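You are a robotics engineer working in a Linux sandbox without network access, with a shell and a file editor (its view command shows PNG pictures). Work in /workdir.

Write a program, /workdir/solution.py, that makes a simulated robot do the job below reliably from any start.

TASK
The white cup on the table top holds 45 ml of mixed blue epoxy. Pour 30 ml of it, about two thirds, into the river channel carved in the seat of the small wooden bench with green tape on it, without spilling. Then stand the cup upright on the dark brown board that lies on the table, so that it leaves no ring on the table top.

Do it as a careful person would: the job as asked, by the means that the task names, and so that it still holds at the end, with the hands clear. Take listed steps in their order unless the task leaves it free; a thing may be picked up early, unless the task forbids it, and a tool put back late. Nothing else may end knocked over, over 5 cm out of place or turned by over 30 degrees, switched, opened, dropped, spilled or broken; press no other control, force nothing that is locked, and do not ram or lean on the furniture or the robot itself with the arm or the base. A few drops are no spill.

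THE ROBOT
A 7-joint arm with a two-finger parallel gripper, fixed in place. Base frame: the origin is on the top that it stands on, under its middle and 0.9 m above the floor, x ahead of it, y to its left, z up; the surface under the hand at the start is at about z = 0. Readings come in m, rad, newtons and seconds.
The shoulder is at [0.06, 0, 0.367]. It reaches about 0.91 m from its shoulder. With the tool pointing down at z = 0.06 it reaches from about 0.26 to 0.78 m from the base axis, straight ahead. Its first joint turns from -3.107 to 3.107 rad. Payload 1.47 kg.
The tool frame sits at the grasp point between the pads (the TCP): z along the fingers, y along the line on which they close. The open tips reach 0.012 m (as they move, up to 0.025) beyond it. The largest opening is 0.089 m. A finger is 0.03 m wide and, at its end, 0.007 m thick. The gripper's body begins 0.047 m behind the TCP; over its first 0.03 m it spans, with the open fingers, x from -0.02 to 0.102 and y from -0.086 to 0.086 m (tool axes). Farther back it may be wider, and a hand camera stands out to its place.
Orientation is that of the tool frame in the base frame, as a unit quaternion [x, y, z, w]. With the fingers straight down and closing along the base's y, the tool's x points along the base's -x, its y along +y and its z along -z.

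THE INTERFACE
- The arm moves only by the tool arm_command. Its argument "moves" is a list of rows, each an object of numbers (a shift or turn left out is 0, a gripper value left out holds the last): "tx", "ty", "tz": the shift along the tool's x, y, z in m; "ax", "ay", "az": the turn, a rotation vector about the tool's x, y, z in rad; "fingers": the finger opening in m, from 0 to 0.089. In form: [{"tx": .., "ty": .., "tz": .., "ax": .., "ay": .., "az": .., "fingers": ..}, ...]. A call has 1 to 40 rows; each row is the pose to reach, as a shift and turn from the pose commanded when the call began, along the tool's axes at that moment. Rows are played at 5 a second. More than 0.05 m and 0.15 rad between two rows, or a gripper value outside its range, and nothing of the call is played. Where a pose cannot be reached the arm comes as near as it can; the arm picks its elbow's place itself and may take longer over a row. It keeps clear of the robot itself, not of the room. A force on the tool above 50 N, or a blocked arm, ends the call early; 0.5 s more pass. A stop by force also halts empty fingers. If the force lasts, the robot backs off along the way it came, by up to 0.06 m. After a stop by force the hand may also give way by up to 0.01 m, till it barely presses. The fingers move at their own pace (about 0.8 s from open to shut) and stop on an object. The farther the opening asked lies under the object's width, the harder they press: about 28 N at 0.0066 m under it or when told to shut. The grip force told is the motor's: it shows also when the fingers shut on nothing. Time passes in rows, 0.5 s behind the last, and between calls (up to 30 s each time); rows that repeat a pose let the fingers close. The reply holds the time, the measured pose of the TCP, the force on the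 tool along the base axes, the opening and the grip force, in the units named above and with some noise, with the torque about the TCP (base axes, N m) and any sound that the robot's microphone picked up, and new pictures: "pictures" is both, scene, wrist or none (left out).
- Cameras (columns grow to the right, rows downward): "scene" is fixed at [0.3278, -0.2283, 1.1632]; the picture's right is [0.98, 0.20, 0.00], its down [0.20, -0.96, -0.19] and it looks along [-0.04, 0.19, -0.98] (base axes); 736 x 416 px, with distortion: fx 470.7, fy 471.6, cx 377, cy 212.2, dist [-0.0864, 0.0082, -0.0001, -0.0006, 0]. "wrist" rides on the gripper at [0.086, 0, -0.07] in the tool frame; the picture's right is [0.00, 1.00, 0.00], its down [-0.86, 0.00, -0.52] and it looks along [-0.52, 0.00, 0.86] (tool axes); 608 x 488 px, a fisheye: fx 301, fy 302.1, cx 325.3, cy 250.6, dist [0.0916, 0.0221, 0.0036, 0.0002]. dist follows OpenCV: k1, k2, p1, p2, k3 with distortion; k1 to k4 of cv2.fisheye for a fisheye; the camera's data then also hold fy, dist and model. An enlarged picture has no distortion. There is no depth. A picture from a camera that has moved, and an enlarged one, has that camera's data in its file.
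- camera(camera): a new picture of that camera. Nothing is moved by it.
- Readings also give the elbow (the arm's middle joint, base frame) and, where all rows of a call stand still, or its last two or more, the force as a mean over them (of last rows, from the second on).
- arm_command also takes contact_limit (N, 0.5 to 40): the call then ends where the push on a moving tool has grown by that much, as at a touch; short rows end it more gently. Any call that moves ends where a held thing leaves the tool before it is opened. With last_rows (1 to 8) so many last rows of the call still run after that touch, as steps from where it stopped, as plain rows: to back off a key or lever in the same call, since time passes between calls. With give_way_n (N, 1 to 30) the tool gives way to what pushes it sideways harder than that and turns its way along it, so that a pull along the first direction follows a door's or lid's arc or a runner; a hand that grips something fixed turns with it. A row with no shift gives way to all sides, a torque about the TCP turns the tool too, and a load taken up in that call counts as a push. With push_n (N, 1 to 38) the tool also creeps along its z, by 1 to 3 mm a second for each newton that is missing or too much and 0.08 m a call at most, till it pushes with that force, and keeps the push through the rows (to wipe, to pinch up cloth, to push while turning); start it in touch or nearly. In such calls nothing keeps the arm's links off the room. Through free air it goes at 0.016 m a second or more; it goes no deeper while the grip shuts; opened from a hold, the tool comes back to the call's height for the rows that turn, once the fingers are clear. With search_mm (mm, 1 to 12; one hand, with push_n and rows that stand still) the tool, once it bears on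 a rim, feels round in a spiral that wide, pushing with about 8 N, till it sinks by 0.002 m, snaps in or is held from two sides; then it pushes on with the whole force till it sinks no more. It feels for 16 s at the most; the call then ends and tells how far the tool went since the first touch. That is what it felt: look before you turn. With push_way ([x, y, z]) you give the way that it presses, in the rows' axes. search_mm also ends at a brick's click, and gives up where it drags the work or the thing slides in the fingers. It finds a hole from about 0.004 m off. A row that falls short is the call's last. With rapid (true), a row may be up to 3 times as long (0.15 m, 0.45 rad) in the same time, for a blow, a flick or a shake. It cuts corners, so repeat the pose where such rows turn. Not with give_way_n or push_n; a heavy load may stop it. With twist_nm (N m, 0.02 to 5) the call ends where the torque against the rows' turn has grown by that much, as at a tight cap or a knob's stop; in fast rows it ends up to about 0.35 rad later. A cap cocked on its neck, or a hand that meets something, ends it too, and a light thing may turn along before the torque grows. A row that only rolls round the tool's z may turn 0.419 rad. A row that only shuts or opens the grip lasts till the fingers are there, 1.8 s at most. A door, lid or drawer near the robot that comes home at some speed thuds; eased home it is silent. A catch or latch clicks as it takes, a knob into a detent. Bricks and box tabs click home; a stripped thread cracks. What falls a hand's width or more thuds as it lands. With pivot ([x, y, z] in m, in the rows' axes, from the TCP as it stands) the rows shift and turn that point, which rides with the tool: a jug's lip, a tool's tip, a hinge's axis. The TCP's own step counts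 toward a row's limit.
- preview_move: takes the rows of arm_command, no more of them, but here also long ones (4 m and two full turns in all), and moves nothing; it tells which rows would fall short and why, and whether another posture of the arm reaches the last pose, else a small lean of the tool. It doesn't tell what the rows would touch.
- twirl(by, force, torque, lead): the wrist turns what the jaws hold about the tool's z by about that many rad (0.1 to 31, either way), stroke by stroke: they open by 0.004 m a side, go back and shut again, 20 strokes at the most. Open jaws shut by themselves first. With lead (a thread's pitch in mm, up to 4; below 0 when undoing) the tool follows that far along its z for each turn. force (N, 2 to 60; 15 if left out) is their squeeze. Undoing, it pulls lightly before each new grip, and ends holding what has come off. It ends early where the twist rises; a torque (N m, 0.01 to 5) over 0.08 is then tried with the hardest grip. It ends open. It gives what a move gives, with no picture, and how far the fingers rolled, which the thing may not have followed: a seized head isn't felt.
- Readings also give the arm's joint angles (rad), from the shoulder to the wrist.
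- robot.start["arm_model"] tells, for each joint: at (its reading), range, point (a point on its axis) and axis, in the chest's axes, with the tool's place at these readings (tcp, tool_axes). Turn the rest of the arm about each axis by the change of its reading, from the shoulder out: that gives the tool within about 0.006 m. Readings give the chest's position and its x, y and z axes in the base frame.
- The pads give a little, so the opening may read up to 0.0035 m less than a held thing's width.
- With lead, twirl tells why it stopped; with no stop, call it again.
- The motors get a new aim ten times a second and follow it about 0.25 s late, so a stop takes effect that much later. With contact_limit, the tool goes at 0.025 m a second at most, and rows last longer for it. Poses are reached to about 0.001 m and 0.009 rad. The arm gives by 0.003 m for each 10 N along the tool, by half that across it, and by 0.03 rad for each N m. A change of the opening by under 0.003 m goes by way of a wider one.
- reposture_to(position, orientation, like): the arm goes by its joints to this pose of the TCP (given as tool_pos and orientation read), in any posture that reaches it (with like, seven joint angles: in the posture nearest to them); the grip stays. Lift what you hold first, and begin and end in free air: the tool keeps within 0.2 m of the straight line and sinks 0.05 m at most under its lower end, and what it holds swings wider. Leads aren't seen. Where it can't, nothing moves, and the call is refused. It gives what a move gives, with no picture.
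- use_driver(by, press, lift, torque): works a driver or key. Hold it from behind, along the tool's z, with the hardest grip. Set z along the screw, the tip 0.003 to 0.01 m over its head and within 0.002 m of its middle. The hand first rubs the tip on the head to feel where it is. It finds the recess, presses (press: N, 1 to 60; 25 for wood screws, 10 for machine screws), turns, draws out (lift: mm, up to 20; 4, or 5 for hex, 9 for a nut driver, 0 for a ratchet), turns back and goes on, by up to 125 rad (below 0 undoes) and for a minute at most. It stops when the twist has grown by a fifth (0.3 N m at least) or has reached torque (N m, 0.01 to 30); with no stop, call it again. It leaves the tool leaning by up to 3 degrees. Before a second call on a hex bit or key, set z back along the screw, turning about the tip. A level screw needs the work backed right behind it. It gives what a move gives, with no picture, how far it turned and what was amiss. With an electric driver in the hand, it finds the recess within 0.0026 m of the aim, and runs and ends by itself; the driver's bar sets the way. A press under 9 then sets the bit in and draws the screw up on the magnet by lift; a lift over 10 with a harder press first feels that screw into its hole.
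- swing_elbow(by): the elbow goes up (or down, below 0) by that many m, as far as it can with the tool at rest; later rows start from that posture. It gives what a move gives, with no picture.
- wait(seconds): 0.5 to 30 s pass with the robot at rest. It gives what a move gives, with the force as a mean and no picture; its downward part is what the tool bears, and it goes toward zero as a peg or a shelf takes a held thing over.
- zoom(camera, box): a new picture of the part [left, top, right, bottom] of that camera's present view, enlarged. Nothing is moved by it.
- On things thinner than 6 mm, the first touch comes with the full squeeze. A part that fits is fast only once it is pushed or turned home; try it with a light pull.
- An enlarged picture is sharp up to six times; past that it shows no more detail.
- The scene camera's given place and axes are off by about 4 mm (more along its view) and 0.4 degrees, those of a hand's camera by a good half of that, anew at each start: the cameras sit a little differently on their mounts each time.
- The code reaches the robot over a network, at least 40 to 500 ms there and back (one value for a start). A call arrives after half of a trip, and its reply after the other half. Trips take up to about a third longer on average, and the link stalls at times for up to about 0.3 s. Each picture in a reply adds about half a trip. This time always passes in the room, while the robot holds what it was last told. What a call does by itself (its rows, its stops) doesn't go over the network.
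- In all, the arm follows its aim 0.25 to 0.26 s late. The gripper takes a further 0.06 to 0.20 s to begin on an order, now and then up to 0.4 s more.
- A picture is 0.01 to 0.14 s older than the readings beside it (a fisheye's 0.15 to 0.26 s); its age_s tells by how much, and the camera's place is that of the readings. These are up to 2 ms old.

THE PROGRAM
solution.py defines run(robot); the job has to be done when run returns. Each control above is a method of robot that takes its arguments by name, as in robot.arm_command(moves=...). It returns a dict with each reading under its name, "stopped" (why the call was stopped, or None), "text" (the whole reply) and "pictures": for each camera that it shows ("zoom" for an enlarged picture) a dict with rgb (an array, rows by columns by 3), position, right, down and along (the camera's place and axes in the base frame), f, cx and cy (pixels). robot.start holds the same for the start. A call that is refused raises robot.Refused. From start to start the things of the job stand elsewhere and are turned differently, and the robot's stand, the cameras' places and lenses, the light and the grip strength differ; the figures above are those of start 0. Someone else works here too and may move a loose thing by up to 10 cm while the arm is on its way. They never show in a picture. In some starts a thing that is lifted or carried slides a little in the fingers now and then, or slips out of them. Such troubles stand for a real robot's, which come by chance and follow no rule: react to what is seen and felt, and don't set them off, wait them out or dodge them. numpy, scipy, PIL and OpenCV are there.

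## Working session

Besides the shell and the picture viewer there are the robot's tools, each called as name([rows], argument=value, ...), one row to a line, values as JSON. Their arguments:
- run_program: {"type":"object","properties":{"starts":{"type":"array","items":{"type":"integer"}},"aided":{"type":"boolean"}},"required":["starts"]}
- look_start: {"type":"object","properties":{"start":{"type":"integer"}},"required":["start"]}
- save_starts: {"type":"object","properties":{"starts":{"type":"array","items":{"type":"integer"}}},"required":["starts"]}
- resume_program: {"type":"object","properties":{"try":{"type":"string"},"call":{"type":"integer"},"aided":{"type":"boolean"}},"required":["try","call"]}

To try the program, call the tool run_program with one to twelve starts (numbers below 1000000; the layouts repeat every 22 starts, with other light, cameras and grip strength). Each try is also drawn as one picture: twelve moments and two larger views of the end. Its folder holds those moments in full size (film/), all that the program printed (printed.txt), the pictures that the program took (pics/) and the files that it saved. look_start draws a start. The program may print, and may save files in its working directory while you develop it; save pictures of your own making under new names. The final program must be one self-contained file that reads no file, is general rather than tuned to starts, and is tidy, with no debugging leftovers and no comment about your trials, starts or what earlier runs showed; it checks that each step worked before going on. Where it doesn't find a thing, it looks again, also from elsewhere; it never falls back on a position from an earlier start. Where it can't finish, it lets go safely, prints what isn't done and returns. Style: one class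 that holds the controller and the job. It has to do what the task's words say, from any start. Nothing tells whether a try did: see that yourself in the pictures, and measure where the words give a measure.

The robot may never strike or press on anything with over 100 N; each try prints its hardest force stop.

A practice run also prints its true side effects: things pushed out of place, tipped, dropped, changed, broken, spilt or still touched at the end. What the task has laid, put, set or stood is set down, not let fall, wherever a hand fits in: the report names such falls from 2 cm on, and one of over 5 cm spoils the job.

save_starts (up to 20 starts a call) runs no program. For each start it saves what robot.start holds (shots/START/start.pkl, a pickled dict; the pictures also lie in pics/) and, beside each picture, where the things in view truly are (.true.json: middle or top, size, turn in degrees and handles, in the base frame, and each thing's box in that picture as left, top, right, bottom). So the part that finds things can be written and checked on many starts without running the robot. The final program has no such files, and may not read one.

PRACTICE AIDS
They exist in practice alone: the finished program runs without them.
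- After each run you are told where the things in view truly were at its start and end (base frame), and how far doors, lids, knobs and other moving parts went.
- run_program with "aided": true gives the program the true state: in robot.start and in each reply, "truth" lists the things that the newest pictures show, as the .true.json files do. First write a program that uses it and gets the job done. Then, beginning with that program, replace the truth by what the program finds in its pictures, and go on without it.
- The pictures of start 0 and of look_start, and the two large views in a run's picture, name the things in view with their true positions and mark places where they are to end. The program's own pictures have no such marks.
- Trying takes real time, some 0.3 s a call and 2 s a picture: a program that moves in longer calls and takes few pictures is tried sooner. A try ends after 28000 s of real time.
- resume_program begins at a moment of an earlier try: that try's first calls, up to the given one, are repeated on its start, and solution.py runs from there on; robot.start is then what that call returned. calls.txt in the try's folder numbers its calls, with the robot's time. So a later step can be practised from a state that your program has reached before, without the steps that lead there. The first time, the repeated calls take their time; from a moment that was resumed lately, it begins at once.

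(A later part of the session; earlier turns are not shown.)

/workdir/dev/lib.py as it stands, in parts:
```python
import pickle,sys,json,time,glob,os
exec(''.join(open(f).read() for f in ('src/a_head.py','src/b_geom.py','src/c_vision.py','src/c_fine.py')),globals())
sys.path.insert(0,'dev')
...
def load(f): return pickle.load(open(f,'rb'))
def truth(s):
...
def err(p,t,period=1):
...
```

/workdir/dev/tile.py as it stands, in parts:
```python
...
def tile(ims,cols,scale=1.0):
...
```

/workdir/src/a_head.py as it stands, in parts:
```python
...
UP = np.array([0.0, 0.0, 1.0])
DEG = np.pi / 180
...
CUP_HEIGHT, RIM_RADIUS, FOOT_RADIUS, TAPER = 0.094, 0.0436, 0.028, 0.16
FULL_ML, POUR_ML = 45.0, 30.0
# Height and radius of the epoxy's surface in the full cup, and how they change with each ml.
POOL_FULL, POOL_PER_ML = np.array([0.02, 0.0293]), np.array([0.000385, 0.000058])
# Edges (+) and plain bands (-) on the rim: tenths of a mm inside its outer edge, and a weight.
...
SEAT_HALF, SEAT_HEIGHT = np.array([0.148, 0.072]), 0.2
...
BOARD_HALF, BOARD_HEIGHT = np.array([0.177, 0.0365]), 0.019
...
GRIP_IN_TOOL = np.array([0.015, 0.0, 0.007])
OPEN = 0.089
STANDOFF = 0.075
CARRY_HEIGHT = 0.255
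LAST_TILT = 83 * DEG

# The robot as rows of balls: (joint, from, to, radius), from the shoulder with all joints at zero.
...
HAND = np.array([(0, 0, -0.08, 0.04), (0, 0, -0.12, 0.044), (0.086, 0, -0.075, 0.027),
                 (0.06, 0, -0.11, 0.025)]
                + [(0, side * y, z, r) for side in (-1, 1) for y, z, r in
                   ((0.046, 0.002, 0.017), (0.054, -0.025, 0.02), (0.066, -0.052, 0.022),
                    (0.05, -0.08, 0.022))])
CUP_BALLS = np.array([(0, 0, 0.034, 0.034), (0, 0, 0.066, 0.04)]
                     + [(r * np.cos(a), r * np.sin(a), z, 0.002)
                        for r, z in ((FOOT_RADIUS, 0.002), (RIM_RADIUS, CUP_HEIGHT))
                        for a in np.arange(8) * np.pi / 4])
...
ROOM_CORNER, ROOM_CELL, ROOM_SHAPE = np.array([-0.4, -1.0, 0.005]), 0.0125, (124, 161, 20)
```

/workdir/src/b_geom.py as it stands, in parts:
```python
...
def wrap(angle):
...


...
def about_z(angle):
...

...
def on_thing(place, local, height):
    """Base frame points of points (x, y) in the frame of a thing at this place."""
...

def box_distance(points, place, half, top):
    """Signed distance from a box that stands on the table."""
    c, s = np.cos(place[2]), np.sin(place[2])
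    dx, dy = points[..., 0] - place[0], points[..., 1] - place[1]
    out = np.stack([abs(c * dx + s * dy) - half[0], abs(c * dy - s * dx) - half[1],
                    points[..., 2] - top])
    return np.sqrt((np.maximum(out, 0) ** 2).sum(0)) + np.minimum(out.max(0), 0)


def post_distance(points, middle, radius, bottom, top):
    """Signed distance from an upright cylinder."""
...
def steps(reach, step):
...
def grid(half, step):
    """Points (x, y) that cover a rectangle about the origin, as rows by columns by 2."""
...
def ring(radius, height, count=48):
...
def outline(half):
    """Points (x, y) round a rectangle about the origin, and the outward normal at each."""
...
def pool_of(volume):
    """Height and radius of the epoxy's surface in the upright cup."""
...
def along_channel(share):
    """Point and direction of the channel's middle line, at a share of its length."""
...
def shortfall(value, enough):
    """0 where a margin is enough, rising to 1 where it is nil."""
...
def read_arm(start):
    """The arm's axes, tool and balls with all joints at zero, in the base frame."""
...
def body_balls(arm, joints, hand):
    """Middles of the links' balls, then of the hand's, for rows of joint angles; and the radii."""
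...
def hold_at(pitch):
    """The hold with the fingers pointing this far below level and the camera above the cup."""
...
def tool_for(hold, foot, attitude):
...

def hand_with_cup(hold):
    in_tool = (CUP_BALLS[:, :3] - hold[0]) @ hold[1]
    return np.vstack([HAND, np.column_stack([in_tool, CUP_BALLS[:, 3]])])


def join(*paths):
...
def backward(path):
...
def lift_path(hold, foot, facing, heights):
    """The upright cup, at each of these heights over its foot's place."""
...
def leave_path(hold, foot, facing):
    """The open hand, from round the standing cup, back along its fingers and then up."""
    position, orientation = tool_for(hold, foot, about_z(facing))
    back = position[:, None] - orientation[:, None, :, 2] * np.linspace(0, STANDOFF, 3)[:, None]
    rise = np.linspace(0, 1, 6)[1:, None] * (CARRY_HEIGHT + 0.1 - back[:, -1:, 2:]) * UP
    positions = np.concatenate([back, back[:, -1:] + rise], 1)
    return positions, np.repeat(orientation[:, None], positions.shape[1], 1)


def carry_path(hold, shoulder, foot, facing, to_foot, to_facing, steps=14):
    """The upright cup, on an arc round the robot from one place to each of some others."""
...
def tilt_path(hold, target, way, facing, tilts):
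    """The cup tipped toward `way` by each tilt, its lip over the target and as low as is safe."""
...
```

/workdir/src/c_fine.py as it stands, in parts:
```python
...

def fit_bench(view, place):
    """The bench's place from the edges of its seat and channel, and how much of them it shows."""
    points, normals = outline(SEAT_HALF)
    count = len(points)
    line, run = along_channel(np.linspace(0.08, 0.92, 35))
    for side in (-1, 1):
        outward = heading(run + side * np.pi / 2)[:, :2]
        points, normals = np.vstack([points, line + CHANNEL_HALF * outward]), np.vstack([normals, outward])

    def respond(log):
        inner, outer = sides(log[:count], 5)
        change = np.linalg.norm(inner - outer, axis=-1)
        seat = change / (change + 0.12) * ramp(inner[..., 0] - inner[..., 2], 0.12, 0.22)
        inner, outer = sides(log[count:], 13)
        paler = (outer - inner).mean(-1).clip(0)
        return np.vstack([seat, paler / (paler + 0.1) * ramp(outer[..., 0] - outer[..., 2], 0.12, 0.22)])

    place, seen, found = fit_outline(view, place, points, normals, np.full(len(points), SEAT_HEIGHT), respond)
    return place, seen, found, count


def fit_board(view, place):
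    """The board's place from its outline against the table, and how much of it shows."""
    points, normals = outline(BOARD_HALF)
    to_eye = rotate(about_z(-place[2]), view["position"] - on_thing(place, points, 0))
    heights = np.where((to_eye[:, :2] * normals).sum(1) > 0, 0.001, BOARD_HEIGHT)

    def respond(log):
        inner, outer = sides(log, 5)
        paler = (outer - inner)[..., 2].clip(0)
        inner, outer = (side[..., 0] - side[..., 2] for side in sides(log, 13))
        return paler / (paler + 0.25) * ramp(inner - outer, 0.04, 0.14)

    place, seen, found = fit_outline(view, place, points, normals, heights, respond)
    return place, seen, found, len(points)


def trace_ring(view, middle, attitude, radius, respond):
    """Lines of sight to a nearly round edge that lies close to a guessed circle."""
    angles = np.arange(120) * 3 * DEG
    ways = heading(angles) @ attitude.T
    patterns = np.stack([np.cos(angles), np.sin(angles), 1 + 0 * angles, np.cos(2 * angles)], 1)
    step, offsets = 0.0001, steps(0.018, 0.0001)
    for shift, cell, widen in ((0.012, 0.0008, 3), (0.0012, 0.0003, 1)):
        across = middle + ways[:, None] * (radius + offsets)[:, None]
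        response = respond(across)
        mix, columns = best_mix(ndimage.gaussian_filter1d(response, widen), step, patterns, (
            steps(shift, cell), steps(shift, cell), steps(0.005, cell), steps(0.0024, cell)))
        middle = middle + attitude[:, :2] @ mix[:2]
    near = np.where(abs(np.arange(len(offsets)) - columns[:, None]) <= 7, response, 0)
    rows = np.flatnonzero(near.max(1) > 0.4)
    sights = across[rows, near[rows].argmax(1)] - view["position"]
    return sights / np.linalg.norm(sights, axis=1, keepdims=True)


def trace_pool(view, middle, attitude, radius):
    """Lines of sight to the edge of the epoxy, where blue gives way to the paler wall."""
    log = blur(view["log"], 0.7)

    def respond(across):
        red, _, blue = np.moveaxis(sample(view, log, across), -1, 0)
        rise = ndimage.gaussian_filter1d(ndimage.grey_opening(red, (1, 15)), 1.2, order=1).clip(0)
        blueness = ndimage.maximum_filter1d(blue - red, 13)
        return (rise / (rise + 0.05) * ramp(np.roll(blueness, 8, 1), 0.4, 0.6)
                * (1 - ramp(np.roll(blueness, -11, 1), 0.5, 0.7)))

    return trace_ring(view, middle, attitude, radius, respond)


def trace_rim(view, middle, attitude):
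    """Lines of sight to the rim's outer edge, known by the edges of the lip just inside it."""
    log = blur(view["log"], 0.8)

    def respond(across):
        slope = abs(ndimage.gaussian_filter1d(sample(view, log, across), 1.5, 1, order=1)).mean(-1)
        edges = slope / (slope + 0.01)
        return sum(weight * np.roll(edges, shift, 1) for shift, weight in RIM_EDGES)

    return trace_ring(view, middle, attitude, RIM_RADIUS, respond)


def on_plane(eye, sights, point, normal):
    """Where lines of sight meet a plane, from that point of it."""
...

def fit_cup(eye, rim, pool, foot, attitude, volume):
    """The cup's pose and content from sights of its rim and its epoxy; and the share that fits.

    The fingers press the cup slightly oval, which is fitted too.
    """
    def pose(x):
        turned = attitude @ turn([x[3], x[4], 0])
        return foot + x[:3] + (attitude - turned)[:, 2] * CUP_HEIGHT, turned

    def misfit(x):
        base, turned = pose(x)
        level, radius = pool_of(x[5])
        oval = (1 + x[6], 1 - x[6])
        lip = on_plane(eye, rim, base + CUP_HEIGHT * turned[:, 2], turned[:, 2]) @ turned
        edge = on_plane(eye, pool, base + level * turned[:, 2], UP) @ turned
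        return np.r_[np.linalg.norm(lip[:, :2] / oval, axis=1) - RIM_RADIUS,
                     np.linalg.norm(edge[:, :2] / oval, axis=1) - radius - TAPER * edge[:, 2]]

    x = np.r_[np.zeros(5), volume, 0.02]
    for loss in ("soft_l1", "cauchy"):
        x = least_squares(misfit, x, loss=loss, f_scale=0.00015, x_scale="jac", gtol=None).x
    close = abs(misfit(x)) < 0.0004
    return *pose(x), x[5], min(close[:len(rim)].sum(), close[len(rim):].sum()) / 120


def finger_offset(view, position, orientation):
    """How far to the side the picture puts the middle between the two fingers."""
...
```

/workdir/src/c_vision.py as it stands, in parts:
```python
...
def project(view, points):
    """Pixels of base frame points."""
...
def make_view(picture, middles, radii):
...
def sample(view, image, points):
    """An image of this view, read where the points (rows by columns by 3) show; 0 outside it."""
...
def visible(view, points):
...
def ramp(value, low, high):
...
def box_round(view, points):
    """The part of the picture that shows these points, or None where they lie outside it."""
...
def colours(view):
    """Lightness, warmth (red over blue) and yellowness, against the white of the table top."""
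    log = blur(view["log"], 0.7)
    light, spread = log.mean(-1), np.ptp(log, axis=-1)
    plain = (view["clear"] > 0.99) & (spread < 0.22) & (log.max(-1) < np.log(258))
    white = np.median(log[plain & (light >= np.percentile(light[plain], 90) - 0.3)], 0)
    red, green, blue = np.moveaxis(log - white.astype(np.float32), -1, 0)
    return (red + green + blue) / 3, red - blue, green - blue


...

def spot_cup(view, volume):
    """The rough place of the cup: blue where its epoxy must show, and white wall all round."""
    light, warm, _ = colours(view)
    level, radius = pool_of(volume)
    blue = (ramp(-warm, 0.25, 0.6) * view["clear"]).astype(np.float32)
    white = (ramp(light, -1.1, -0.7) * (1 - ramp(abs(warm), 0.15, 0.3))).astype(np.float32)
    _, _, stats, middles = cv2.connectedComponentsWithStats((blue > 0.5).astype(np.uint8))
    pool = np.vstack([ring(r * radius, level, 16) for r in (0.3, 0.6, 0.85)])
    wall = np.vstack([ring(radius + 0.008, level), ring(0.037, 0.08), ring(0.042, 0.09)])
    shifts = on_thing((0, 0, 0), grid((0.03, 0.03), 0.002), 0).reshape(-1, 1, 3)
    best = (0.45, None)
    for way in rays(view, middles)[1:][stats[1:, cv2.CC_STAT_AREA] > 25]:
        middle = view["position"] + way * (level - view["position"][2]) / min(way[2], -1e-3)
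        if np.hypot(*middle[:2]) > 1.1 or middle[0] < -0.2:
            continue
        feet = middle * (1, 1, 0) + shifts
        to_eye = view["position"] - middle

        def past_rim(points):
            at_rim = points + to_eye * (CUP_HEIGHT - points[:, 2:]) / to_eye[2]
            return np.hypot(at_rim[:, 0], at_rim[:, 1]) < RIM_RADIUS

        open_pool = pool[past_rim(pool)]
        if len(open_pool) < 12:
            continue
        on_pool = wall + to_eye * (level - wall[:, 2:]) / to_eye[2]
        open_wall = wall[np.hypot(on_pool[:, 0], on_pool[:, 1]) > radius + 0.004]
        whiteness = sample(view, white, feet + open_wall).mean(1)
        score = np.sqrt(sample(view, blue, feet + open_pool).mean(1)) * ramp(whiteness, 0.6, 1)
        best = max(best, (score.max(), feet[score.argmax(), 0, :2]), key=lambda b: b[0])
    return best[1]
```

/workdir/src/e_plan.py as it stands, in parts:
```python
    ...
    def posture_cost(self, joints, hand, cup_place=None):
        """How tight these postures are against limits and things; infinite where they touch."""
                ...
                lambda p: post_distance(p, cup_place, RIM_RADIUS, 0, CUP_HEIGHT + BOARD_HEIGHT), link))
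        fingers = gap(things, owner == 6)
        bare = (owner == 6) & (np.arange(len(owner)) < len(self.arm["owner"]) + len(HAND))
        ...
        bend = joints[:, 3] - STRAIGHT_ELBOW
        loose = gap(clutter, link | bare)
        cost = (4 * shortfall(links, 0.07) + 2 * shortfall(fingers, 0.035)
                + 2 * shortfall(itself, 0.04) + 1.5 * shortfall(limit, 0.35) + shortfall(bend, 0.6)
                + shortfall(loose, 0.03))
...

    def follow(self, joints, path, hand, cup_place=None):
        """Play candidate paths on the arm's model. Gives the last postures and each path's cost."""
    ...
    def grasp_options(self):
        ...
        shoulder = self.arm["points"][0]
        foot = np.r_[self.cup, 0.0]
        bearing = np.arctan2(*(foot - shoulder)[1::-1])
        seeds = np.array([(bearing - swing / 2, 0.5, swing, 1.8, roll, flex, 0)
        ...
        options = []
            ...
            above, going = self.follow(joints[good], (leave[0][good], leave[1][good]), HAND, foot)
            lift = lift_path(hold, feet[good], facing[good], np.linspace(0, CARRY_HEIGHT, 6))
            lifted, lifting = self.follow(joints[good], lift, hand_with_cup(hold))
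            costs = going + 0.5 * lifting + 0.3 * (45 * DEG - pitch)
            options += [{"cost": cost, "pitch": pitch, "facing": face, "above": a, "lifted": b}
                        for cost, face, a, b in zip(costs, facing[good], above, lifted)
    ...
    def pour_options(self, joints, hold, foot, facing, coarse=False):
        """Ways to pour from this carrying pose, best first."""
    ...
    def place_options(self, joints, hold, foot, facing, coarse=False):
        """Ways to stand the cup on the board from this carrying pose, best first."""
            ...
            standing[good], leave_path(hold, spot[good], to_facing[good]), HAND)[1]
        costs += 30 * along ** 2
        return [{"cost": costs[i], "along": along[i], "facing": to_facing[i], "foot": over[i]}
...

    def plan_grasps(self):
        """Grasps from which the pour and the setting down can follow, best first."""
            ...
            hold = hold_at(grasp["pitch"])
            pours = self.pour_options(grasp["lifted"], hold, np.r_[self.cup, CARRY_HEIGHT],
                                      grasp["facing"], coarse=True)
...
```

```bash
cd /workdir; python3 - <<'E'
s=open('src/a_head.py').read()
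s=s.replace("np.array([0.02, 0.0293])","np.array([0.02, 0.02955])")
s=s.replace('''OPEN = 0.089
STANDOFF = 0.075
CARRY_HEIGHT = 0.255
LAST_TILT = 83 * DEG
''','''OPEN, SHUT = 0.089, 0.072
STANDOFF = 0.075
CARRY_HEIGHT = 0.255
CLEAR_HEIGHT = 0.355

# The pour: the tilt at which so many ml stay in the cup after a dwell of so many seconds.
LEFT_ML, TILTS = (6, 11, 15, 20, 26, 33, 45), np.array([83, 80, 78, 76, 74, 72, 68]) * DEG
DWELL = 8
AIM_TILT, LAST_TILT = 45 * DEG, 83 * DEG
TOLERANCE_ML = 1.0
''')
open('src/a_head.py','w').write(s)

s=open('src/b_geom.py').read()
s=s.replace("(CARRY_HEIGHT + 0.1 - back[:, -1:, 2:])","(CLEAR_HEIGHT - back[:, -1:, 2:])")
s=s.replace('''def hand_with_cup(hold):
    in_tool = (CUP_BALLS[:, :3] - hold[0]) @ hold[1]
    return np.vstack([HAND, np.column_stack([in_tool, CUP_BALLS[:, 3]])])
''','''def hand_with_cup(hold, balls=CUP_BALLS):
    return np.vstack([HAND, np.column_stack([(balls[:, :3] - hold[0]) @ hold[1], balls[:, 3]])])
''')
s=s.replace('''def box_distance(points, place, half, top):
    """Signed distance from a box that stands on the table."""
    c, s = np.cos(place[2]), np.sin(place[2])
    dx, dy = points[..., 0] - place[0], points[..., 1] - place[1]
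    out = np.stack([abs(c * dx + s * dy) - half[0], abs(c * dy - s * dx) - half[1],
                    points[..., 2] - top])
''','''def in_thing(place, points):
    """The x and y of base frame points in the frame of a thing at this place."""
    c, s = np.cos(place[2]), np.sin(place[2])
    dx, dy = points[..., 0] - place[0], points[..., 1] - place[1]
    return c * dx + s * dy, c * dy - s * dx


def box_distance(points, place, half, top):
    """Signed distance from a box that stands on the table."""
    x, y = in_thing(place, points)
    out = np.stack([abs(x) - half[0], abs(y) - half[1], points[..., 2] - top])
''')
open('src/b_geom.py','w').write(s)

s=open('src/c_vision.py').read()
s=s.replace('''def spot_cup(view, volume):
    """The rough place of the cup: blue where its epoxy must show, and white wall all round."""
''','''def spot_cup(view, volume, base):
    """The rough place of the cup's foot at this height: blue epoxy with white wall all round."""
''').replace('''(level - view["position"][2])''','''(base + level - view["position"][2])''').replace('''        feet = middle * (1, 1, 0) + shifts
        to_eye = view["position"] - middle
''','''        feet = middle - level * UP + shifts
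        to_eye = view["position"] - middle
''').replace("feet[score.argmax(), 0, :2]","feet[score.argmax(), 0]")
s=s.replace('''
        def past_rim(points):
            at_rim = points + to_eye * (CUP_HEIGHT - points[:, 2:]) / to_eye[2]
            return np.hypot(at_rim[:, 0], at_rim[:, 1]) < RIM_RADIUS

        open_pool = pool[past_rim(pool)]
''','''        at_rim = pool + to_eye * (CUP_HEIGHT - level) / to_eye[2]
        open_pool = pool[np.hypot(at_rim[:, 0], at_rim[:, 1]) < RIM_RADIUS]
''')
s=s.replace('''    white = np.median(log[plain & (light >= np.percentile(light[plain], 90) - 0.3)], 0)
''','''    plain |= not plain.any()
    white = np.median(log[plain & (light >= np.percentile(light[plain], 90) - 0.3)], 0)
''')
s+='''

def clutter_heights(view, board):
    """For each pixel, how tall the thing may be that shows there: wood lies low, tools do not."""
    light, warm, yellow = colours(view)
    wooden = (warm > 0.15) & (yellow > 0.3 * warm) & (light > -1)
    tall = ~wooden & ((light < -1) | (np.ptp([warm, yellow, 0 * warm], axis=0) > 0.3))
    heights = np.float32(0.055 * wooden + 0.11 * tall)
    if board is not None:
        edge = on_thing(board, outline(BOARD_HALF + 0.008)[0], BOARD_HEIGHT / 2)
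        cv2.fillPoly(heights, [project(view, edge)[np.argsort(np.arctan2(*in_thing(board, edge)))]
                               .clip(-1e4, 1e4).astype(np.int32)], 0)
    speck = max(round(0.009 * view["f"] / view["position"][2]), 1)
    return ndimage.grey_dilation(ndimage.grey_opening(heights, speck), 2 * speck)
'''
open('src/c_vision.py','w').write(s)

s=open('src/c_fine.py').read()
s=s.replace("oval = (1 + x[6], 1 - x[6])","oval = (1, 1 - x[6])").replace("volume, 0.02]","volume, 0.04]")
s=s.replace('''def fit_bench(view, place):
    """The bench's place from the edges of its seat and channel, and how much of them it shows."""''','''def fit_bench(view, place, least):
    """The bench's place from the edges of its seat and channel; None unless so many points fit."""''')
s=s.replace('''    return place, seen, found, count
''','''    seat, channel = (found[part].sum() / max(seen[part].sum(), least / 2)
                     for part in (slice(count), slice(count, None)))
    return place if seat > 0.5 and channel > 0.7 and found.sum() >= least else None
''')
s=s.replace('''def fit_board(view, place):
    """The board's place from its outline against the table, and how much of it shows."""''','''def fit_board(view, place, least):
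    """The board's place from its outline against the table; None unless so many points fit."""''')
s=s.replace('''    return place, seen, found, len(points)
''','''    return place if found.sum() >= max(0.65 * seen.sum(), least) else None
''')
s=s.replace('''def trace_ring(view, middle, attitude, radius, respond):
    """Lines of sight to a nearly round edge that lies close to a guessed circle."""''','''def trace_ring(view, middle, attitude, radius, slack, respond):
    """Lines of sight to a nearly round edge near a guessed circle, its radius within the slack."""''')
s=s.replace("steps(0.005, cell), steps(0.0024, cell)","steps(slack, cell), steps(slack / 2, cell)")
s=s.replace("def trace_pool(view, middle, attitude, radius):","def trace_pool(view, middle, attitude, radius, slack):").replace("middle, attitude, radius, respond)","middle, attitude, radius, slack, respond)").replace("RIM_RADIUS, respond)","RIM_RADIUS, 0.005, respond)")
s=s.replace('''def fit_cup(eye''','''def fit_circle(points, radius):
    """The middle of a circle through points (x, y), and how many of them lie on it."""
    def misfit(middle):
        return np.linalg.norm(points - middle, axis=1) - radius

    middle = least_squares(misfit, np.zeros(2), loss="soft_l1", f_scale=0.0005, x_scale=0.001).x
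    return middle, (abs(misfit(middle)) < 0.002).sum()


def fit_cup(eye''')
open('src/c_fine.py','w').write(s)
E
cat > src/d_class.py <<'E'


# ---------------------------------------------------------------- the controller and the job

class EpoxyJob:
    """Moves the arm, looks, plans and does the job.

    A step that fails raises RuntimeError and is tried again; a thing that can't be found from
    anywhere raises LookupError and ends the job.
    """

    def __init__(self, robot):
        self.robot = robot
        self.arm = read_arm(robot.start)
        self.read(robot.start)
        self.cup = self.bench = self.board = None
        self.lost = {"cup", "bench", "board"}
        self.seen_full, self.seen_free = np.zeros((2, *ROOM_SHAPE), bool)
        self.clutter = np.ones(ROOM_SHAPE)
        self.camera_offsets = []
        self.hold = None
        self.volume, self.volume_bias = FULL_ML, 0.0
        self.on_board = False

    # ------------------------------------------------------------ moving

    def read(self, reply):
        self.reply = reply
        self.position = np.array(reply["tool_pos"], float)
        self.orientation = Rotation.from_quat(reply["orientation"]).as_matrix()
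        self.joints = np.array(reply["joint angles"], float)

    def play(self, positions, orientations, **options):
        """One call that passes through these poses, a row for each."""
        shifts = (positions - self.position) @ self.orientation
        turns = Rotation.from_matrix(self.orientation.T @ orientations).as_rotvec()
        rows = [dict(zip(("tx", "ty", "tz", "ax", "ay", "az"), map(float, row)))
                for row in np.hstack([shifts, turns])]
        self.read(self.robot.arm_command(moves=rows, **options))
        return self.reply["stopped"]

    def try_move(self, path, stride=0.035, swing=0.1, **options):
        """Follow a path with eased starts and stops. Gives the reason if it ends early."""
        positions = np.vstack([self.position, np.reshape(path[0], (-1, 3))])
        turns = Rotation.from_matrix(np.vstack([[self.orientation], np.reshape(path[1], (-1, 3, 3))]))
        lengths = np.maximum(np.linalg.norm(np.diff(positions, axis=0), axis=1) / stride,
                             (turns[:-1].inv() * turns[1:]).magnitude() / swing)
        run = np.r_[0, np.cumsum(lengths + 1e-6)]
        ends = np.linspace(0, run[-1], 1 + int(np.ceil(run[-1] / 36)))
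        for begin, end in zip(ends, ends[1:]):
            count = int(np.ceil(end - begin)) + 3
            pace = np.minimum(np.minimum(np.arange(count), np.arange(count)[::-1]) + 1, 3)
            at = np.minimum(begin + (end - begin) * np.cumsum(pace) / pace.sum(), end)
            stopped = self.play(np.stack([np.interp(at, run, axis) for axis in positions.T], 1),
                                Slerp(run, turns)(at).as_matrix(), **options)
            if stopped:
                return stopped
        if np.linalg.norm(self.position - positions[-1]) > 0.015:
            return "it fell short of its goal"
        return None

    def move(self, path, **options):
        """Follow a path to its end, with the cup still in the fingers if it was there."""
        stopped = self.try_move(path, **options)
        if stopped:
            raise RuntimeError(f"the arm stopped: {stopped}")
        self.check_grip()

    def grip(self, opening):
        self.read(self.robot.arm_command(moves=[{"fingers": opening}] * 5))

    def pause(self, seconds):
        self.read(self.robot.wait(seconds=seconds))

    def holding(self):
        return self.reply["grip_force"] > 1.5 and SHUT - 0.002 < self.reply["finger_gap"] < OPEN - 0.004

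    def check_grip(self):
        if self.hold is not None and not self.holding():
            raise RuntimeError("the cup is not in the fingers")

    def cup_pose(self):
        """Foot and attitude of the cup in the hand."""
        attitude = self.orientation @ self.hold[1].T
        return self.position - attitude @ self.hold[0], attitude

    def carrying(self):
        """Foot and facing of the upright cup in the hand."""
        foot, attitude = self.cup_pose()
        return foot, np.arctan2(-attitude[0, 1], attitude[1, 1])

    def hand(self):
        return HAND if self.hold is None else hand_with_cup(self.hold)

    # ------------------------------------------------------------ looking

    def look(self, camera, box=None):
        """A view from this camera, or an enlarged part of it."""
        if box is None:
            picture = self.robot.camera(camera=camera)["pictures"][camera]
        else:
            picture = self.robot.zoom(camera=camera, box=box)["pictures"]["zoom"]
        hand = HAND if self.hold is None else hand_with_cup(self.hold, np.vstack([CUP_BALLS, MOUTH]))
        middles, radii = body_balls(self.arm, self.joints[None], hand)
        view = make_view(picture, middles[0], radii)
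        if camera == "wrist":
            if box is None and self.hold is None:
                self.camera_offsets.append(finger_offset(view, self.position, self.orientation))
            view["position"] -= np.median(self.camera_offsets or [0]) * self.orientation[:, 1]
        return view

    def look_closer(self, view, points):
        box = box_round(view, points)
        if box is None:
            raise RuntimeError("the cup is out of the hand camera's sight")
        return self.look("wrist", box)

    def find(self, name, view):
        """The place of the bench, the board or the standing cup in a view, or None."""
        if name == "cup":
            for base in (0.0, BOARD_HEIGHT):
                foot = spot_cup(view, self.volume, base)
                if foot is not None and (base > 0) == (
                        self.board is not None and box_distance(foot, self.board, BOARD_HALF, 1) < 0):
                    return foot
            return None
        spot, fit = (spot_bench, fit_bench) if name == "bench" else (spot_board, fit_board)
        for guess in (spot(view), getattr(self, name)):
            place = None if guess is None else fit(view, guess, 70)
            if place is not None:
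                return place
        return None

    def look_round(self, *names):
        """Bring these things' places and the clutter up to date, as far as they show from here."""
        views = [self.look("scene"), self.look("wrist")]
        for name in sorted(names):
            places = (self.find(name, view) for view in (views[::-1] if name == "cup" else views))
            place = next((place for place in places if place is not None), None)
            if place is not None:
                setattr(self, name, place)
                self.lost.discard(name)
        self.map_clutter(views)

    def map_clutter(self, views):
        """A cell counts as full where it seemed so in some view, and no view saw through it."""
        cells = ROOM_CORNER + ROOM_CELL * np.moveaxis(np.indices(ROOM_SHAPE), 0, -1)
        flat = cells.reshape(ROOM_SHAPE[0], -1, 3)
        for view in views:
            seen = visible(view, flat).reshape(ROOM_SHAPE)
            heights = sample(view, clutter_heights(view, self.board), flat).reshape(ROOM_SHAPE)
            self.seen_full |= seen & (heights > cells[..., 2])
            self.seen_free |= seen & (heights <= cells[..., 2])
        if self.hold is None and self.cup is not None:
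            self.seen_free |= post_distance(cells, self.cup, RIM_RADIUS + 0.005, 0, 1) < 0
        full = self.seen_full & ~self.seen_free
        if full.any():
            self.clutter = ndimage.distance_transform_edt(~full) * ROOM_CELL

    def survey(self, *names):
        """Look for these things, and swing the arm round to look again while any is missing."""
        self.look_round(*names)
        shoulder = self.arm["points"][0] * (1, 1, 0)
        for bearing in (0.8, 0.0, -0.8, -1.5, 1.5):
            missing = self.lost.intersection(names)
            if not missing:
                return
            turns = about_z(np.linspace(0, bearing - np.arctan2(*(self.position - shoulder)[1::-1]), 12))
            path = (shoulder + turns @ (self.position - shoulder))[None], (turns @ self.orientation)[None]
            if np.isfinite(self.follow(self.joints, path, self.hand())[1][0]):
                self.move(path)
                self.look_round(*missing)
        if self.lost.intersection(names):
            raise LookupError("found no " + " and no ".join(sorted(self.lost.intersection(names))))

    def centre_cup(self):
        """The standing cup's place, to a millimetre, from the edge of its epoxy."""
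        view = self.look("wrist")
        foot = self.find("cup", view)
        if foot is None:
            raise RuntimeError("the cup does not show where it stood")
        level, radius = pool_of(self.volume)
        view = self.look_closer(view, foot + ring(radius + 0.015, level))
        sights = trace_pool(view, foot + level * UP, np.eye(3), radius, 0.001)
        if len(sights) >= 40:
            edge = on_plane(view["position"], sights, foot + level * UP, UP)
            shift, count = fit_circle(edge[:, :2], radius)
            if count >= 40:
                return foot + np.r_[shift, 0]
        raise RuntimeError("the epoxy in the cup does not show clearly")

    def gauge_cup(self):
        """Measure how the upright cup sits in the hand. Gives its content's reading and the view."""
        foot, attitude = self.cup_pose()
        level, radius = pool_of(self.volume)
        view = self.look("wrist")
        rim = trace_rim(view, foot + CUP_HEIGHT * attitude[:, 2], attitude)
        middle = pool_middle(view, foot + level * attitude[:, 2], self.volume)
        close = self.look_closer(view, middle + ring(0.04, 0))
        pool = trace_pool(close, middle, about_z(self.carrying()[1]), radius, 0.005)
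        if min(len(rim), len(pool)) >= 50:
            foot, attitude, reading, share = fit_cup(view["position"], rim, pool, foot, attitude, self.volume)
            if share > 0.5:
                self.hold = (self.position - foot) @ attitude, attitude.T @ self.orientation
                return reading, view
        raise RuntimeError("the cup does not show between the fingers")
E
cat >> src/c_fine.py <<'E'


def pool_middle(view, expected, volume):
    """The bluest disc of the epoxy's size near where it is expected, in the held cup."""
    blue = ramp(view["log"][..., 2] - view["log"][..., 0], 0.4, 0.7).astype(np.float32)
    disc = np.vstack([ring(share * pool_of(volume)[1], 0, 16) for share in (0.4, 0.7, 0.95)])
    middles = expected + on_thing((0, 0, 0), grid((0.03, 0.03), 0.002), 0).reshape(-1, 1, 3)
    scores = sample(view, blue, middles + disc).mean(1)
    return middles[scores > scores.max() - 0.05].mean((0, 1))
E
sed -i 's/^# The robot.s own stand/MOUTH = (0, 0, CUP_HEIGHT, 0.037)\n&/' src/a_head.py
cat > src/f_job.py <<'E'

    # ------------------------------------------------------------ taking the cup

    def go_above_cup(self):
        """Bring the open hand above the cup in a posture that suits the whole job; gives the plan."""
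        for plan in self.plan_grasps():
            positions, orientations = leave_path(hold_at(plan["pitch"]), self.cup[None],
                                                 np.array([plan["facing"]]))
            try:
                self.read(self.robot.reposture_to(
                    position=positions[0, -1].tolist(), like=plan["above"].tolist(),
                    orientation=Rotation.from_matrix(orientations[0, -1]).as_quat().tolist()))
            except self.robot.Refused:
                continue
            if not self.reply["stopped"] and abs(self.joints - plan["above"]).max() < 0.5:
                return plan
        raise RuntimeError("found no way to take the cup")

    def take_cup(self):
        self.lost.add("cup")
        self.survey("cup", "bench", "board")
        plan = self.go_above_cup()
        hold, facing = hold_at(plan["pitch"]), np.array([plan["facing"]])
        planned = self.cup
        self.look_round("cup", "bench", "board")
        path = backward(leave_path(hold, self.cup[None], facing))
        if (np.linalg.norm(self.cup - planned) > 0.04
                or self.follow(self.joints, path, HAND, self.cup)[1][0] > plan["cost"] + 0.6):
            raise RuntimeError("the way down to the cup has changed")
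        self.move((path[0][0, :-2], path[1][0, :-2]))

        planned, self.cup = self.cup, self.centre_cup()
        if np.linalg.norm(self.cup - planned) > 0.025:
            raise RuntimeError("the cup has been moved")
        path = backward(leave_path(hold, self.cup[None], facing))
        self.move((path[0][0, -3:], path[1][0, -3:]), stride=0.005, contact_limit=4)
        self.close_on_cup(hold, facing[0])

        foot = self.carrying()[0]
        self.move(lift_path(self.hold, foot[None], facing, [self.cup[2] + 0.02]), stride=0.006)
        self.move(lift_path(self.hold, foot[None], facing, [CARRY_HEIGHT]), stride=0.03)
        self.pause(1)
        self.gauge_cup()

    def close_on_cup(self, hold, facing):
        """With the open fingers round the cup: set them true, and grip it lightly."""
        self.hold = hold
        self.gauge_cup()
        self.cup = np.r_[self.cup_pose()[0][:2], self.cup[2]]
        self.hold = None
        self.move(tool_for(hold, self.cup, about_z(facing)), stride=0.003)
        self.grip(SHUT)
        self.hold, self.on_board = hold, False
        self.check_grip()
        self.volume_bias = self.gauge_cup()[0] - self.volume

    # ------------------------------------------------------------ pouring

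    def excess(self):
        return self.volume - (FULL_ML - POUR_ML)

    def carry(self, foot, facing):
        self.move(carry_path(self.hold, self.arm["points"][0], *self.carrying(),
                             foot[None], np.array([facing])), stride=0.03)

    def go_over_bench(self):
        """Carry the cup to where it can be tipped over the channel; gives that way to pour."""
        self.survey("bench")
        options = self.pour_options(self.joints, self.hold, *self.carrying())
        if not options:
            self.stand_cup()
            raise RuntimeError("the channel is out of reach with this grip")
        option = next((option for option in options[:4] if self.place_options(
            option["upright"], self.hold, option["foot"], option["facing"], coarse=True)), options[0])
        planned = self.bench
        self.carry(option["foot"], option["facing"])
        self.look_round("bench")
        if np.linalg.norm(self.bench[:2] - planned[:2]) > 0.025:
            raise RuntimeError("the bench has been moved")
        return option

    def tilt(self, option, start, end, swing):
        """Tip the cup from one tilt to another, with its lip over the channel all the way."""
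        target = on_thing(self.bench, along_channel(option["share"])[0], SEAT_HEIGHT)
        self.move(tilt_path(self.hold, target[None], np.array([option["way"]]),
                            np.array([option["facing"]]), np.linspace(start, end, 8)[1:]),
                  stride=0.02, swing=swing)

    def take_aim(self):
        """With the cup half tipped: find the channel anew. Tells whether the cup sits as it did."""
        view = self.look("wrist")
        place = fit_bench(view, self.bench, 40)
        if place is None:
            self.lost.add("bench")
            raise RuntimeError("the channel does not show under the cup")
        self.bench = place
        foot, attitude = self.cup_pose()
        mouth = foot + CUP_HEIGHT * attitude[:, 2]
        rim = on_plane(view["position"], trace_rim(view, mouth, attitude), mouth, attitude[:, 2]) @ attitude
        return len(rim) >= 50 and np.linalg.norm(fit_circle(rim[:, :2], RIM_RADIUS - 0.001)[0]) < 0.003

    def pour(self):
        """Pour in portions, and after each stand the cup up in the hand to see what is left."""
        option = self.go_over_bench()
        self.volume = min(self.gauge_cup()[0] - self.volume_bias, self.volume)
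        extra = 0.0
        for _ in range(8):
            if self.excess() < TOLERANCE_ML:
                return
            self.tilt(option, 0, AIM_TILT, 0.08)
            if not self.take_aim():
                self.tilt(option, AIM_TILT, 0, 0.08)
                self.pause(2)
                self.gauge_cup()
                continue
            portion = min(self.excess(), 0.8 * self.excess() + 1)
            deepest = min(np.interp(self.volume - portion, LEFT_ML, TILTS) + extra, LAST_TILT)
            onset = np.interp(self.volume, LEFT_ML, TILTS) - 4 * DEG
            self.tilt(option, AIM_TILT, onset, 0.05)
            self.tilt(option, onset, deepest, 0.005)
            self.pause(DWELL)
            tipped = self.orientation
            self.tilt(option, deepest, 55 * DEG, 0.05)
            self.pause(1.5)
            self.tilt(option, 55 * DEG, 0, 0.08)
            self.pause(2.5)
            self.volume = self.gauge_cup()[0] - self.volume_bias
            reached = np.arccos(tipped[2] @ self.hold[1][2])
            extra = np.clip(reached - np.interp(self.volume, LEFT_ML, TILTS), extra - 2 * DEG, extra + 2 * DEG)
        if self.excess() >= TOLERANCE_ML:
            raise RuntimeError("the pour did not come to its measure")

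    # ------------------------------------------------------------ setting the cup down

    def stand_cup(self):
        """Stand the cup on the board, let go, and see that it stands there."""
        self.survey("board")
        options = self.place_options(self.joints, self.hold, *self.carrying())
        if not options:
            raise RuntimeError("the board is out of reach")
        local, facing = (options[0]["along"], 0), np.array([options[0]["facing"]])
        planned = self.board
        self.carry(options[0]["foot"], facing[0])
        self.look_round("board")
        if np.linalg.norm(self.board[:2] - planned[:2]) > 0.025:
            raise RuntimeError("the board has been moved")
        for height in (0.04, 0.02):
            spot = on_thing(self.board, local, BOARD_HEIGHT)
            self.move(lift_path(self.hold, spot[None], facing, [BOARD_HEIGHT + height]), stride=0.03)
            place = fit_board(self.gauge_cup()[1], self.board, 14)
            if place is None:
                self.lost.add("board")
                raise RuntimeError("the board does not show under the cup")
            self.board = place
        self.set_down(on_thing(self.board, local, BOARD_HEIGHT), facing)
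        self.cup = self.centre_cup()
        self.withdraw()
        if self.cup[2] == 0 or box_distance(self.cup, self.board, BOARD_HALF, 1) > 0.004 - FOOT_RADIUS:
            raise RuntimeError("the cup is not wholly on the board")
        self.on_board = True

    def set_down(self, spot, facing):
        """Lower the cup until it is felt to stand on the spot, open, and draw the fingers back."""
        self.move(lift_path(self.hold, spot[None], facing, [spot[2] + 0.012]), stride=0.005)
        for _ in range(4):
            touched = self.try_move(lift_path(self.hold, spot[None], facing, [spot[2] - 0.012]),
                                    stride=0.0015, contact_limit=1.5)
            self.check_grip()
            if touched and self.cup_pose()[0][2] < spot[2] + 0.007:
                self.grip(OPEN)
                self.hold = None
                self.move((self.position - STANDOFF * self.orientation[:, 2], self.orientation), stride=0.01)
                return
        raise RuntimeError("the cup found no footing")

    def withdraw(self):
        rise = max(CLEAR_HEIGHT - self.position[2], 0)
        self.try_move((self.position + rise * UP, self.orientation))

    # ------------------------------------------------------------ the whole job

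    def recover(self):
        """After a failed step: lift the cup upright if it is still held, else draw the hand clear."""
        self.pause(0.5)
        if self.hold is not None and self.holding():
            foot, attitude = self.cup_pose()
            facing = about_z(self.carrying()[1])
            lip = foot + attitude @ (0, 0, CUP_HEIGHT)
            self.try_move(tool_for(self.hold, np.r_[lip[:2], CARRY_HEIGHT], facing), stride=0.02, swing=0.06)
            return
        self.hold = None
        self.grip(OPEN)
        if self.position[2] < CLEAR_HEIGHT - 0.01 and self.orientation[2, 2] < 0:
            self.try_move((self.position - STANDOFF * self.orientation[:, 2], self.orientation), stride=0.01)
        self.withdraw()

    def let_go(self):
        """Put a cup that is still held on the board, or else back where it stood."""
        def put_back():
            facing = self.carrying()[1]
            self.carry(np.r_[self.cup[:2], CARRY_HEIGHT], facing)
            self.set_down(self.cup, np.array([facing]))
            self.withdraw()

        for step in (self.stand_cup, put_back):
            if self.hold is not None:
                try:
                    step()
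                except (RuntimeError, LookupError, self.robot.Refused):
                    self.recover()

    def run(self):
        for _ in range(10):
            try:
                if self.hold is None:
                    self.take_cup()
                if self.excess() >= TOLERANCE_ML:
                    self.pour()
                self.stand_cup()
                break
            except (RuntimeError, LookupError, self.robot.Refused) as trouble:
                print(f"Trouble: {trouble}.")
                self.recover()
                if isinstance(trouble, LookupError):
                    break
        self.let_go()
        poured = FULL_ML - self.volume
        print(f"Poured about {poured:.0f} ml into the channel." if abs(poured - POUR_ML) < 3 else
              f"Not done: {POUR_ML:.0f} ml were to be poured; about {poured:.0f} ml were last seen gone.")
        print("The cup stands on the board." if self.on_board else "Not done: the cup is not on the board.")


def run(robot):
    EpoxyJob(robot).run()
E
python3 - <<'E'
s=open('/workdir/src/e_plan.py').read()
s=s.replace('''        foot = np.r_[self.cup, 0.0]
''','''        foot = self.cup
''').replace("np.linspace(0, CARRY_HEIGHT, 6))","np.linspace(foot[2], CARRY_HEIGHT, 6))").replace("np.r_[self.cup, CARRY_HEIGHT]","np.r_[self.cup[:2], CARRY_HEIGHT]")
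s=s.replace('''        cost = (4 * shortfall(links, 0.07) + 2 * shortfall(fingers, 0.035)
''','''        cost = (4 * shortfall(links, 0.07) + 0.3 * shortfall(links, 0.17) + 2 * shortfall(fingers, 0.035)
''')
s=s.replace('''            costs = going + 0.5 * lifting + 0.3 * (45 * DEG - pitch)
''','''            coming = np.max([self.posture_cost(self.joints + share * (above - self.joints), HAND, foot)
                             for share in np.linspace(0.15, 0.85, 6)], 0)
            costs = (going + 0.5 * lifting + 0.3 * (45 * DEG - pitch) + 0.2 * np.minimum(coming, 10)
                     + 0.01 * abs(above - self.joints).sum(1))
''')
s=s.replace("costs += 30 * along ** 2","costs += 30 * along ** 2 + 0.2 * np.cos(to_facing - self.board[2]) ** 2")
open('/workdir/src/e_plan.py','w').write(s)
E
cat > build.sh <<'E'
#!/bin/bash
# build.sh [dev file ...]
cd /workdir; cat src/a_head.py src/b_geom.py src/c_vision.py src/c_fine.py src/d_class.py src/e_plan.py src/f_job.py "$@" > solution.py; python3 -B -c "import solution"
E
chmod +x build.sh; ./build.sh; wc -l solution.py
cat > dev/t13.py <<'E'
exec(open('dev/lib.py').read()); sys.path.insert(0,'.'); sys.dont_write_bytecode=True
import solution as S
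class Fake:
    Refused=KeyError
    def __init__(s,d): s.start=d
    def camera(s,camera): return s.start
ims=[]
for s in [int(a) for a in sys.argv[1:]] or range(22):
    d=load(f'shots/{s}/start.pkl'); cup,bench,board=truth(s)
    j=S.EpoxyJob(Fake(d)); t=time.time(); j.look_round('cup','bench','board'); t=time.time()-t
    if j.lost: print(s,'lost',j.lost); continue
    o=f"{s:2d} {t:.1f}s cup {np.hypot(*(j.cup[:2]-cup))*1000:4.1f} {err(j.bench,bench)} | {err(j.board,board,2)}"
    t=time.time(); P=j.plan_grasps(); t=time.time()-t; p=P[0]; b=np.arctan2(j.cup[1],j.cup[0]-.06)
    print(o,f"{t:.1f}s n={len(P)} tot {p['total']:.2f} | grasp {p['cost']:.2f} pitch {p['pitch']/DEG:.0f} rel {wrap(p['facing']-b)/DEG:.0f}",np.round(p['lifted'],1),f"| pour {p['pour']['cost']:.2f} sh {p['pour']['share']} side {(p['pour']['way']-p['pour']['facing'])/DEG:.0f} | place {p['place']['cost']:.2f} {p['place']['along']:.2f}",flush=True)
    v=j.look('scene'); im=v['rgb'][:,:,::-1].copy(); full=j.seen_full&~j.seen_free
    top=np.where(full.any(2),full.shape[2]-1-full[:,:,::-1].argmax(2),-1)
    for i,k in np.argwhere(top>=2):
        u=project(v,ROOM_CORNER+ROOM_CELL*np.array([i,k,top[i,k]]))
        cv2.circle(im,tuple(np.rint(u).astype(int)),1,(0,0,255) if top[i,k]>4 else (255,160,0),-1)
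    pos,R=tool_for(hold_at(p['pitch']),j.cup,about_z(p['facing']))
    for h in HAND: cv2.circle(im,tuple(np.rint(project(v,pos+R@h[:3])).astype(int)),int(h[3]*430),(0,255,0),1)
    ims.append(im)
cv2.imwrite('out/a.png',tile(ims[:12],3,0.85))
E
python3 dev/t13.py
```

```text
1327 solution.py
 0 2.8s cup  1.1  -3.8  -0.7 -0.2 |  -0.0   0.5  0.4 3.2s n=3 tot 2.22 | grasp 1.20 pitch 45 rel 90 [-0.1  0.6  0.   1.4  0.7  1.5 -2.1] | pour 0.83 sh 0.52 side 0 | place 0.18 0.00
 1 2.2s cup  5.3   1.3   2.8  0.2 |   0.8  -0.4  0.0 3.3s n=3 tot 2.31 | grasp 1.05 pitch 28 rel -150 [ 1.4  0.9 -1.4  1.8  0.1  2.   2.2] | pour 0.76 sh 0.52 side 0 | place 0.50 -0.07
 2 2.5s cup  3.4  -0.1  -8.3  0.5 |  -3.6   6.6 -0.0 2.6s n=3 tot 1.32 | grasp 0.34 pitch 45 rel 90 [-1.8  1.1  1.5  1.6 -0.4  1.3 -1.4] | pour 0.84 sh 0.52 side 30 | place 0.15 0.00
 3 2.2s cup  6.0  -0.9   2.0  0.3 |  -1.4   1.0 -0.2 2.9s n=3 tot 1.14 | grasp 0.28 pitch 45 rel -165 [-1.2 -0.9  1.4  2.1  0.3  1.9  2.3] | pour 0.77 sh 0.52 side 0 | place 0.09 0.00
 4 2.2s cup  3.4   5.2  -4.4  0.5 |   6.1  -4.3 -0.6 2.2s n=3 tot 2.15 | grasp 0.30 pitch 45 rel -75 [ 0.7  0.5 -0.5  1.6 -0.6  1.1  1.8] | pour 1.40 sh 0.35 side -60 | place 0.45 0.07
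 5 2.2s cup  3.4  -9.0   0.1  0.1 |  -7.8   0.3  0.3 2.5s n=3 tot 1.25 | grasp 0.31 pitch 45 rel 75 [-0.9  0.5  0.   1.5  0.8  1.3 -1.9] | pour 0.84 sh 0.52 side 30 | place 0.10 0.00
 6 2.3s cup  6.0  -1.4  -1.4  0.5 |  -1.0   1.5  1.0 2.7s n=3 tot 1.63 | grasp 0.30 pitch 45 rel 120 [-1.2  0.6  1.2  1.8  0.1  1.6 -2.1] | pour 0.99 sh 0.35 side 30 | place 0.34 0.00
 7 2.3s cup  5.4  -7.4   4.6  0.2 |   1.5   7.8  0.3 4.5s n=3 tot 1.34 | grasp 0.34 pitch 45 rel -105 [ 1.8  0.  -0.6  2.2 -0.6  1.6  2.4] | pour 0.83 sh 0.52 side 0 | place 0.17 0.00
 8 2.4s cup  5.8   2.4  -2.1 -0.2 |  -1.8   4.0  0.0 2.4s n=3 tot 1.49 | grasp 0.32 pitch 45 rel 90 [-0.4  0.7 -0.4  1.2  1.   1.6 -2.1] | pour 1.00 sh 0.7 side 30 | place 0.17 0.00
 9 2.4s cup 14.4   9.8  -2.9  0.0 |  10.5   7.6 -0.2 2.5s n=3 tot 1.56 | grasp 0.52 pitch 45 rel -15 [-1.8  1.2  1.9  2.4 -1.9  1.3  1.4] | pour 0.91 sh 0.52 side -30 | place 0.13 0.00
10 2.4s cup  4.3  -0.1  -1.5  0.0 |  -0.3   1.1 -0.2 3.2s n=3 tot 1.45 | grasp 0.32 pitch 45 rel -90 [ 0.8  0.4 -0.4  1.7 -0.6  1.3  2.1] | pour 0.82 sh 0.52 side 30 | place 0.31 0.00
11 2.5s cup  7.9   1.2   5.5  0.5 |  -0.3   7.8 -0.5 2.6s n=3 tot 1.41 | grasp 0.34 pitch 45 rel 45 [-1.4  1.3  1.4  1.2 -0.8  0.8 -0.6] | pour 0.79 sh 0.52 side 0 | place 0.27 0.00
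12 2.3s cup  1.0   2.5   4.7 -0.5 |  -1.3   0.3 -0.5 2.6s n=3 tot 1.58 | grasp 0.33 pitch 45 rel -105 [-1.2  0.6  0.5  1.4 -0.8  1.8  2.4] | pour 1.13 sh 0.35 side -60 | place 0.13 0.00
13 2.4s cup  3.6   2.2   4.6  0.2 |  -3.2  -1.6  0.3 3.1s n=3 tot 1.36 | grasp 0.35 pitch 28 rel -135 [-1.  -0.4  1.8  2.2 -0.2  1.8  2.6] | pour 0.81 sh 0.52 side 0 | place 0.19 0.00
14 2.5s cup 18.8  -0.7  -1.2  0.7 |  -1.3   0.4 -0.2 3.5s n=3 tot 1.20 | grasp 0.29 pitch 45 rel -105 [-1.4 -0.7  1.7  2.  -0.1  1.4  1.9] | pour 0.77 sh 0.52 side 0 | place 0.14 0.00
15 2.5s cup  2.5   5.5  -1.9 -0.1 |   0.3   0.8  0.6 2.5s n=3 tot 1.80 | grasp 0.34 pitch 45 rel 120 [-1.6  0.9  1.3  1.5 -0.1  1.6 -1.9] | pour 1.32 sh 0.2 side 60 | place 0.14 0.00
16 3.7s cup  3.6  -0.7   2.7  0.6 |   0.5   2.5  0.2 2.9s n=3 tot 1.40 | grasp 0.32 pitch 45 rel -165 [ 0.   0.9  1.5  1.7 -0.6  2.1 -2.7] | pour 0.76 sh 0.52 side 0 | place 0.32 0.00
17 2.3s cup  7.4  -3.5   1.3  0.7 |  -1.4  -4.9  0.0 3.0s n=3 tot 1.75 | grasp 0.38 pitch 45 rel -45 [ 1.4  0.1 -0.   2.3  2.1 -0.9 -1.1] | pour 1.10 sh 0.52 side -60 | place 0.27 0.00Traceback (most recent call last):
  File "/workdir/dev/t13.py", line 13, in <module>
    t=time.time(); P=j.plan_grasps(); t=time.time()-t; p=P[0]; b=np.arctan2(j.cup[1],j.cup[0]-.06)
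                                                         ~^^^
IndexError: list index out of range
```

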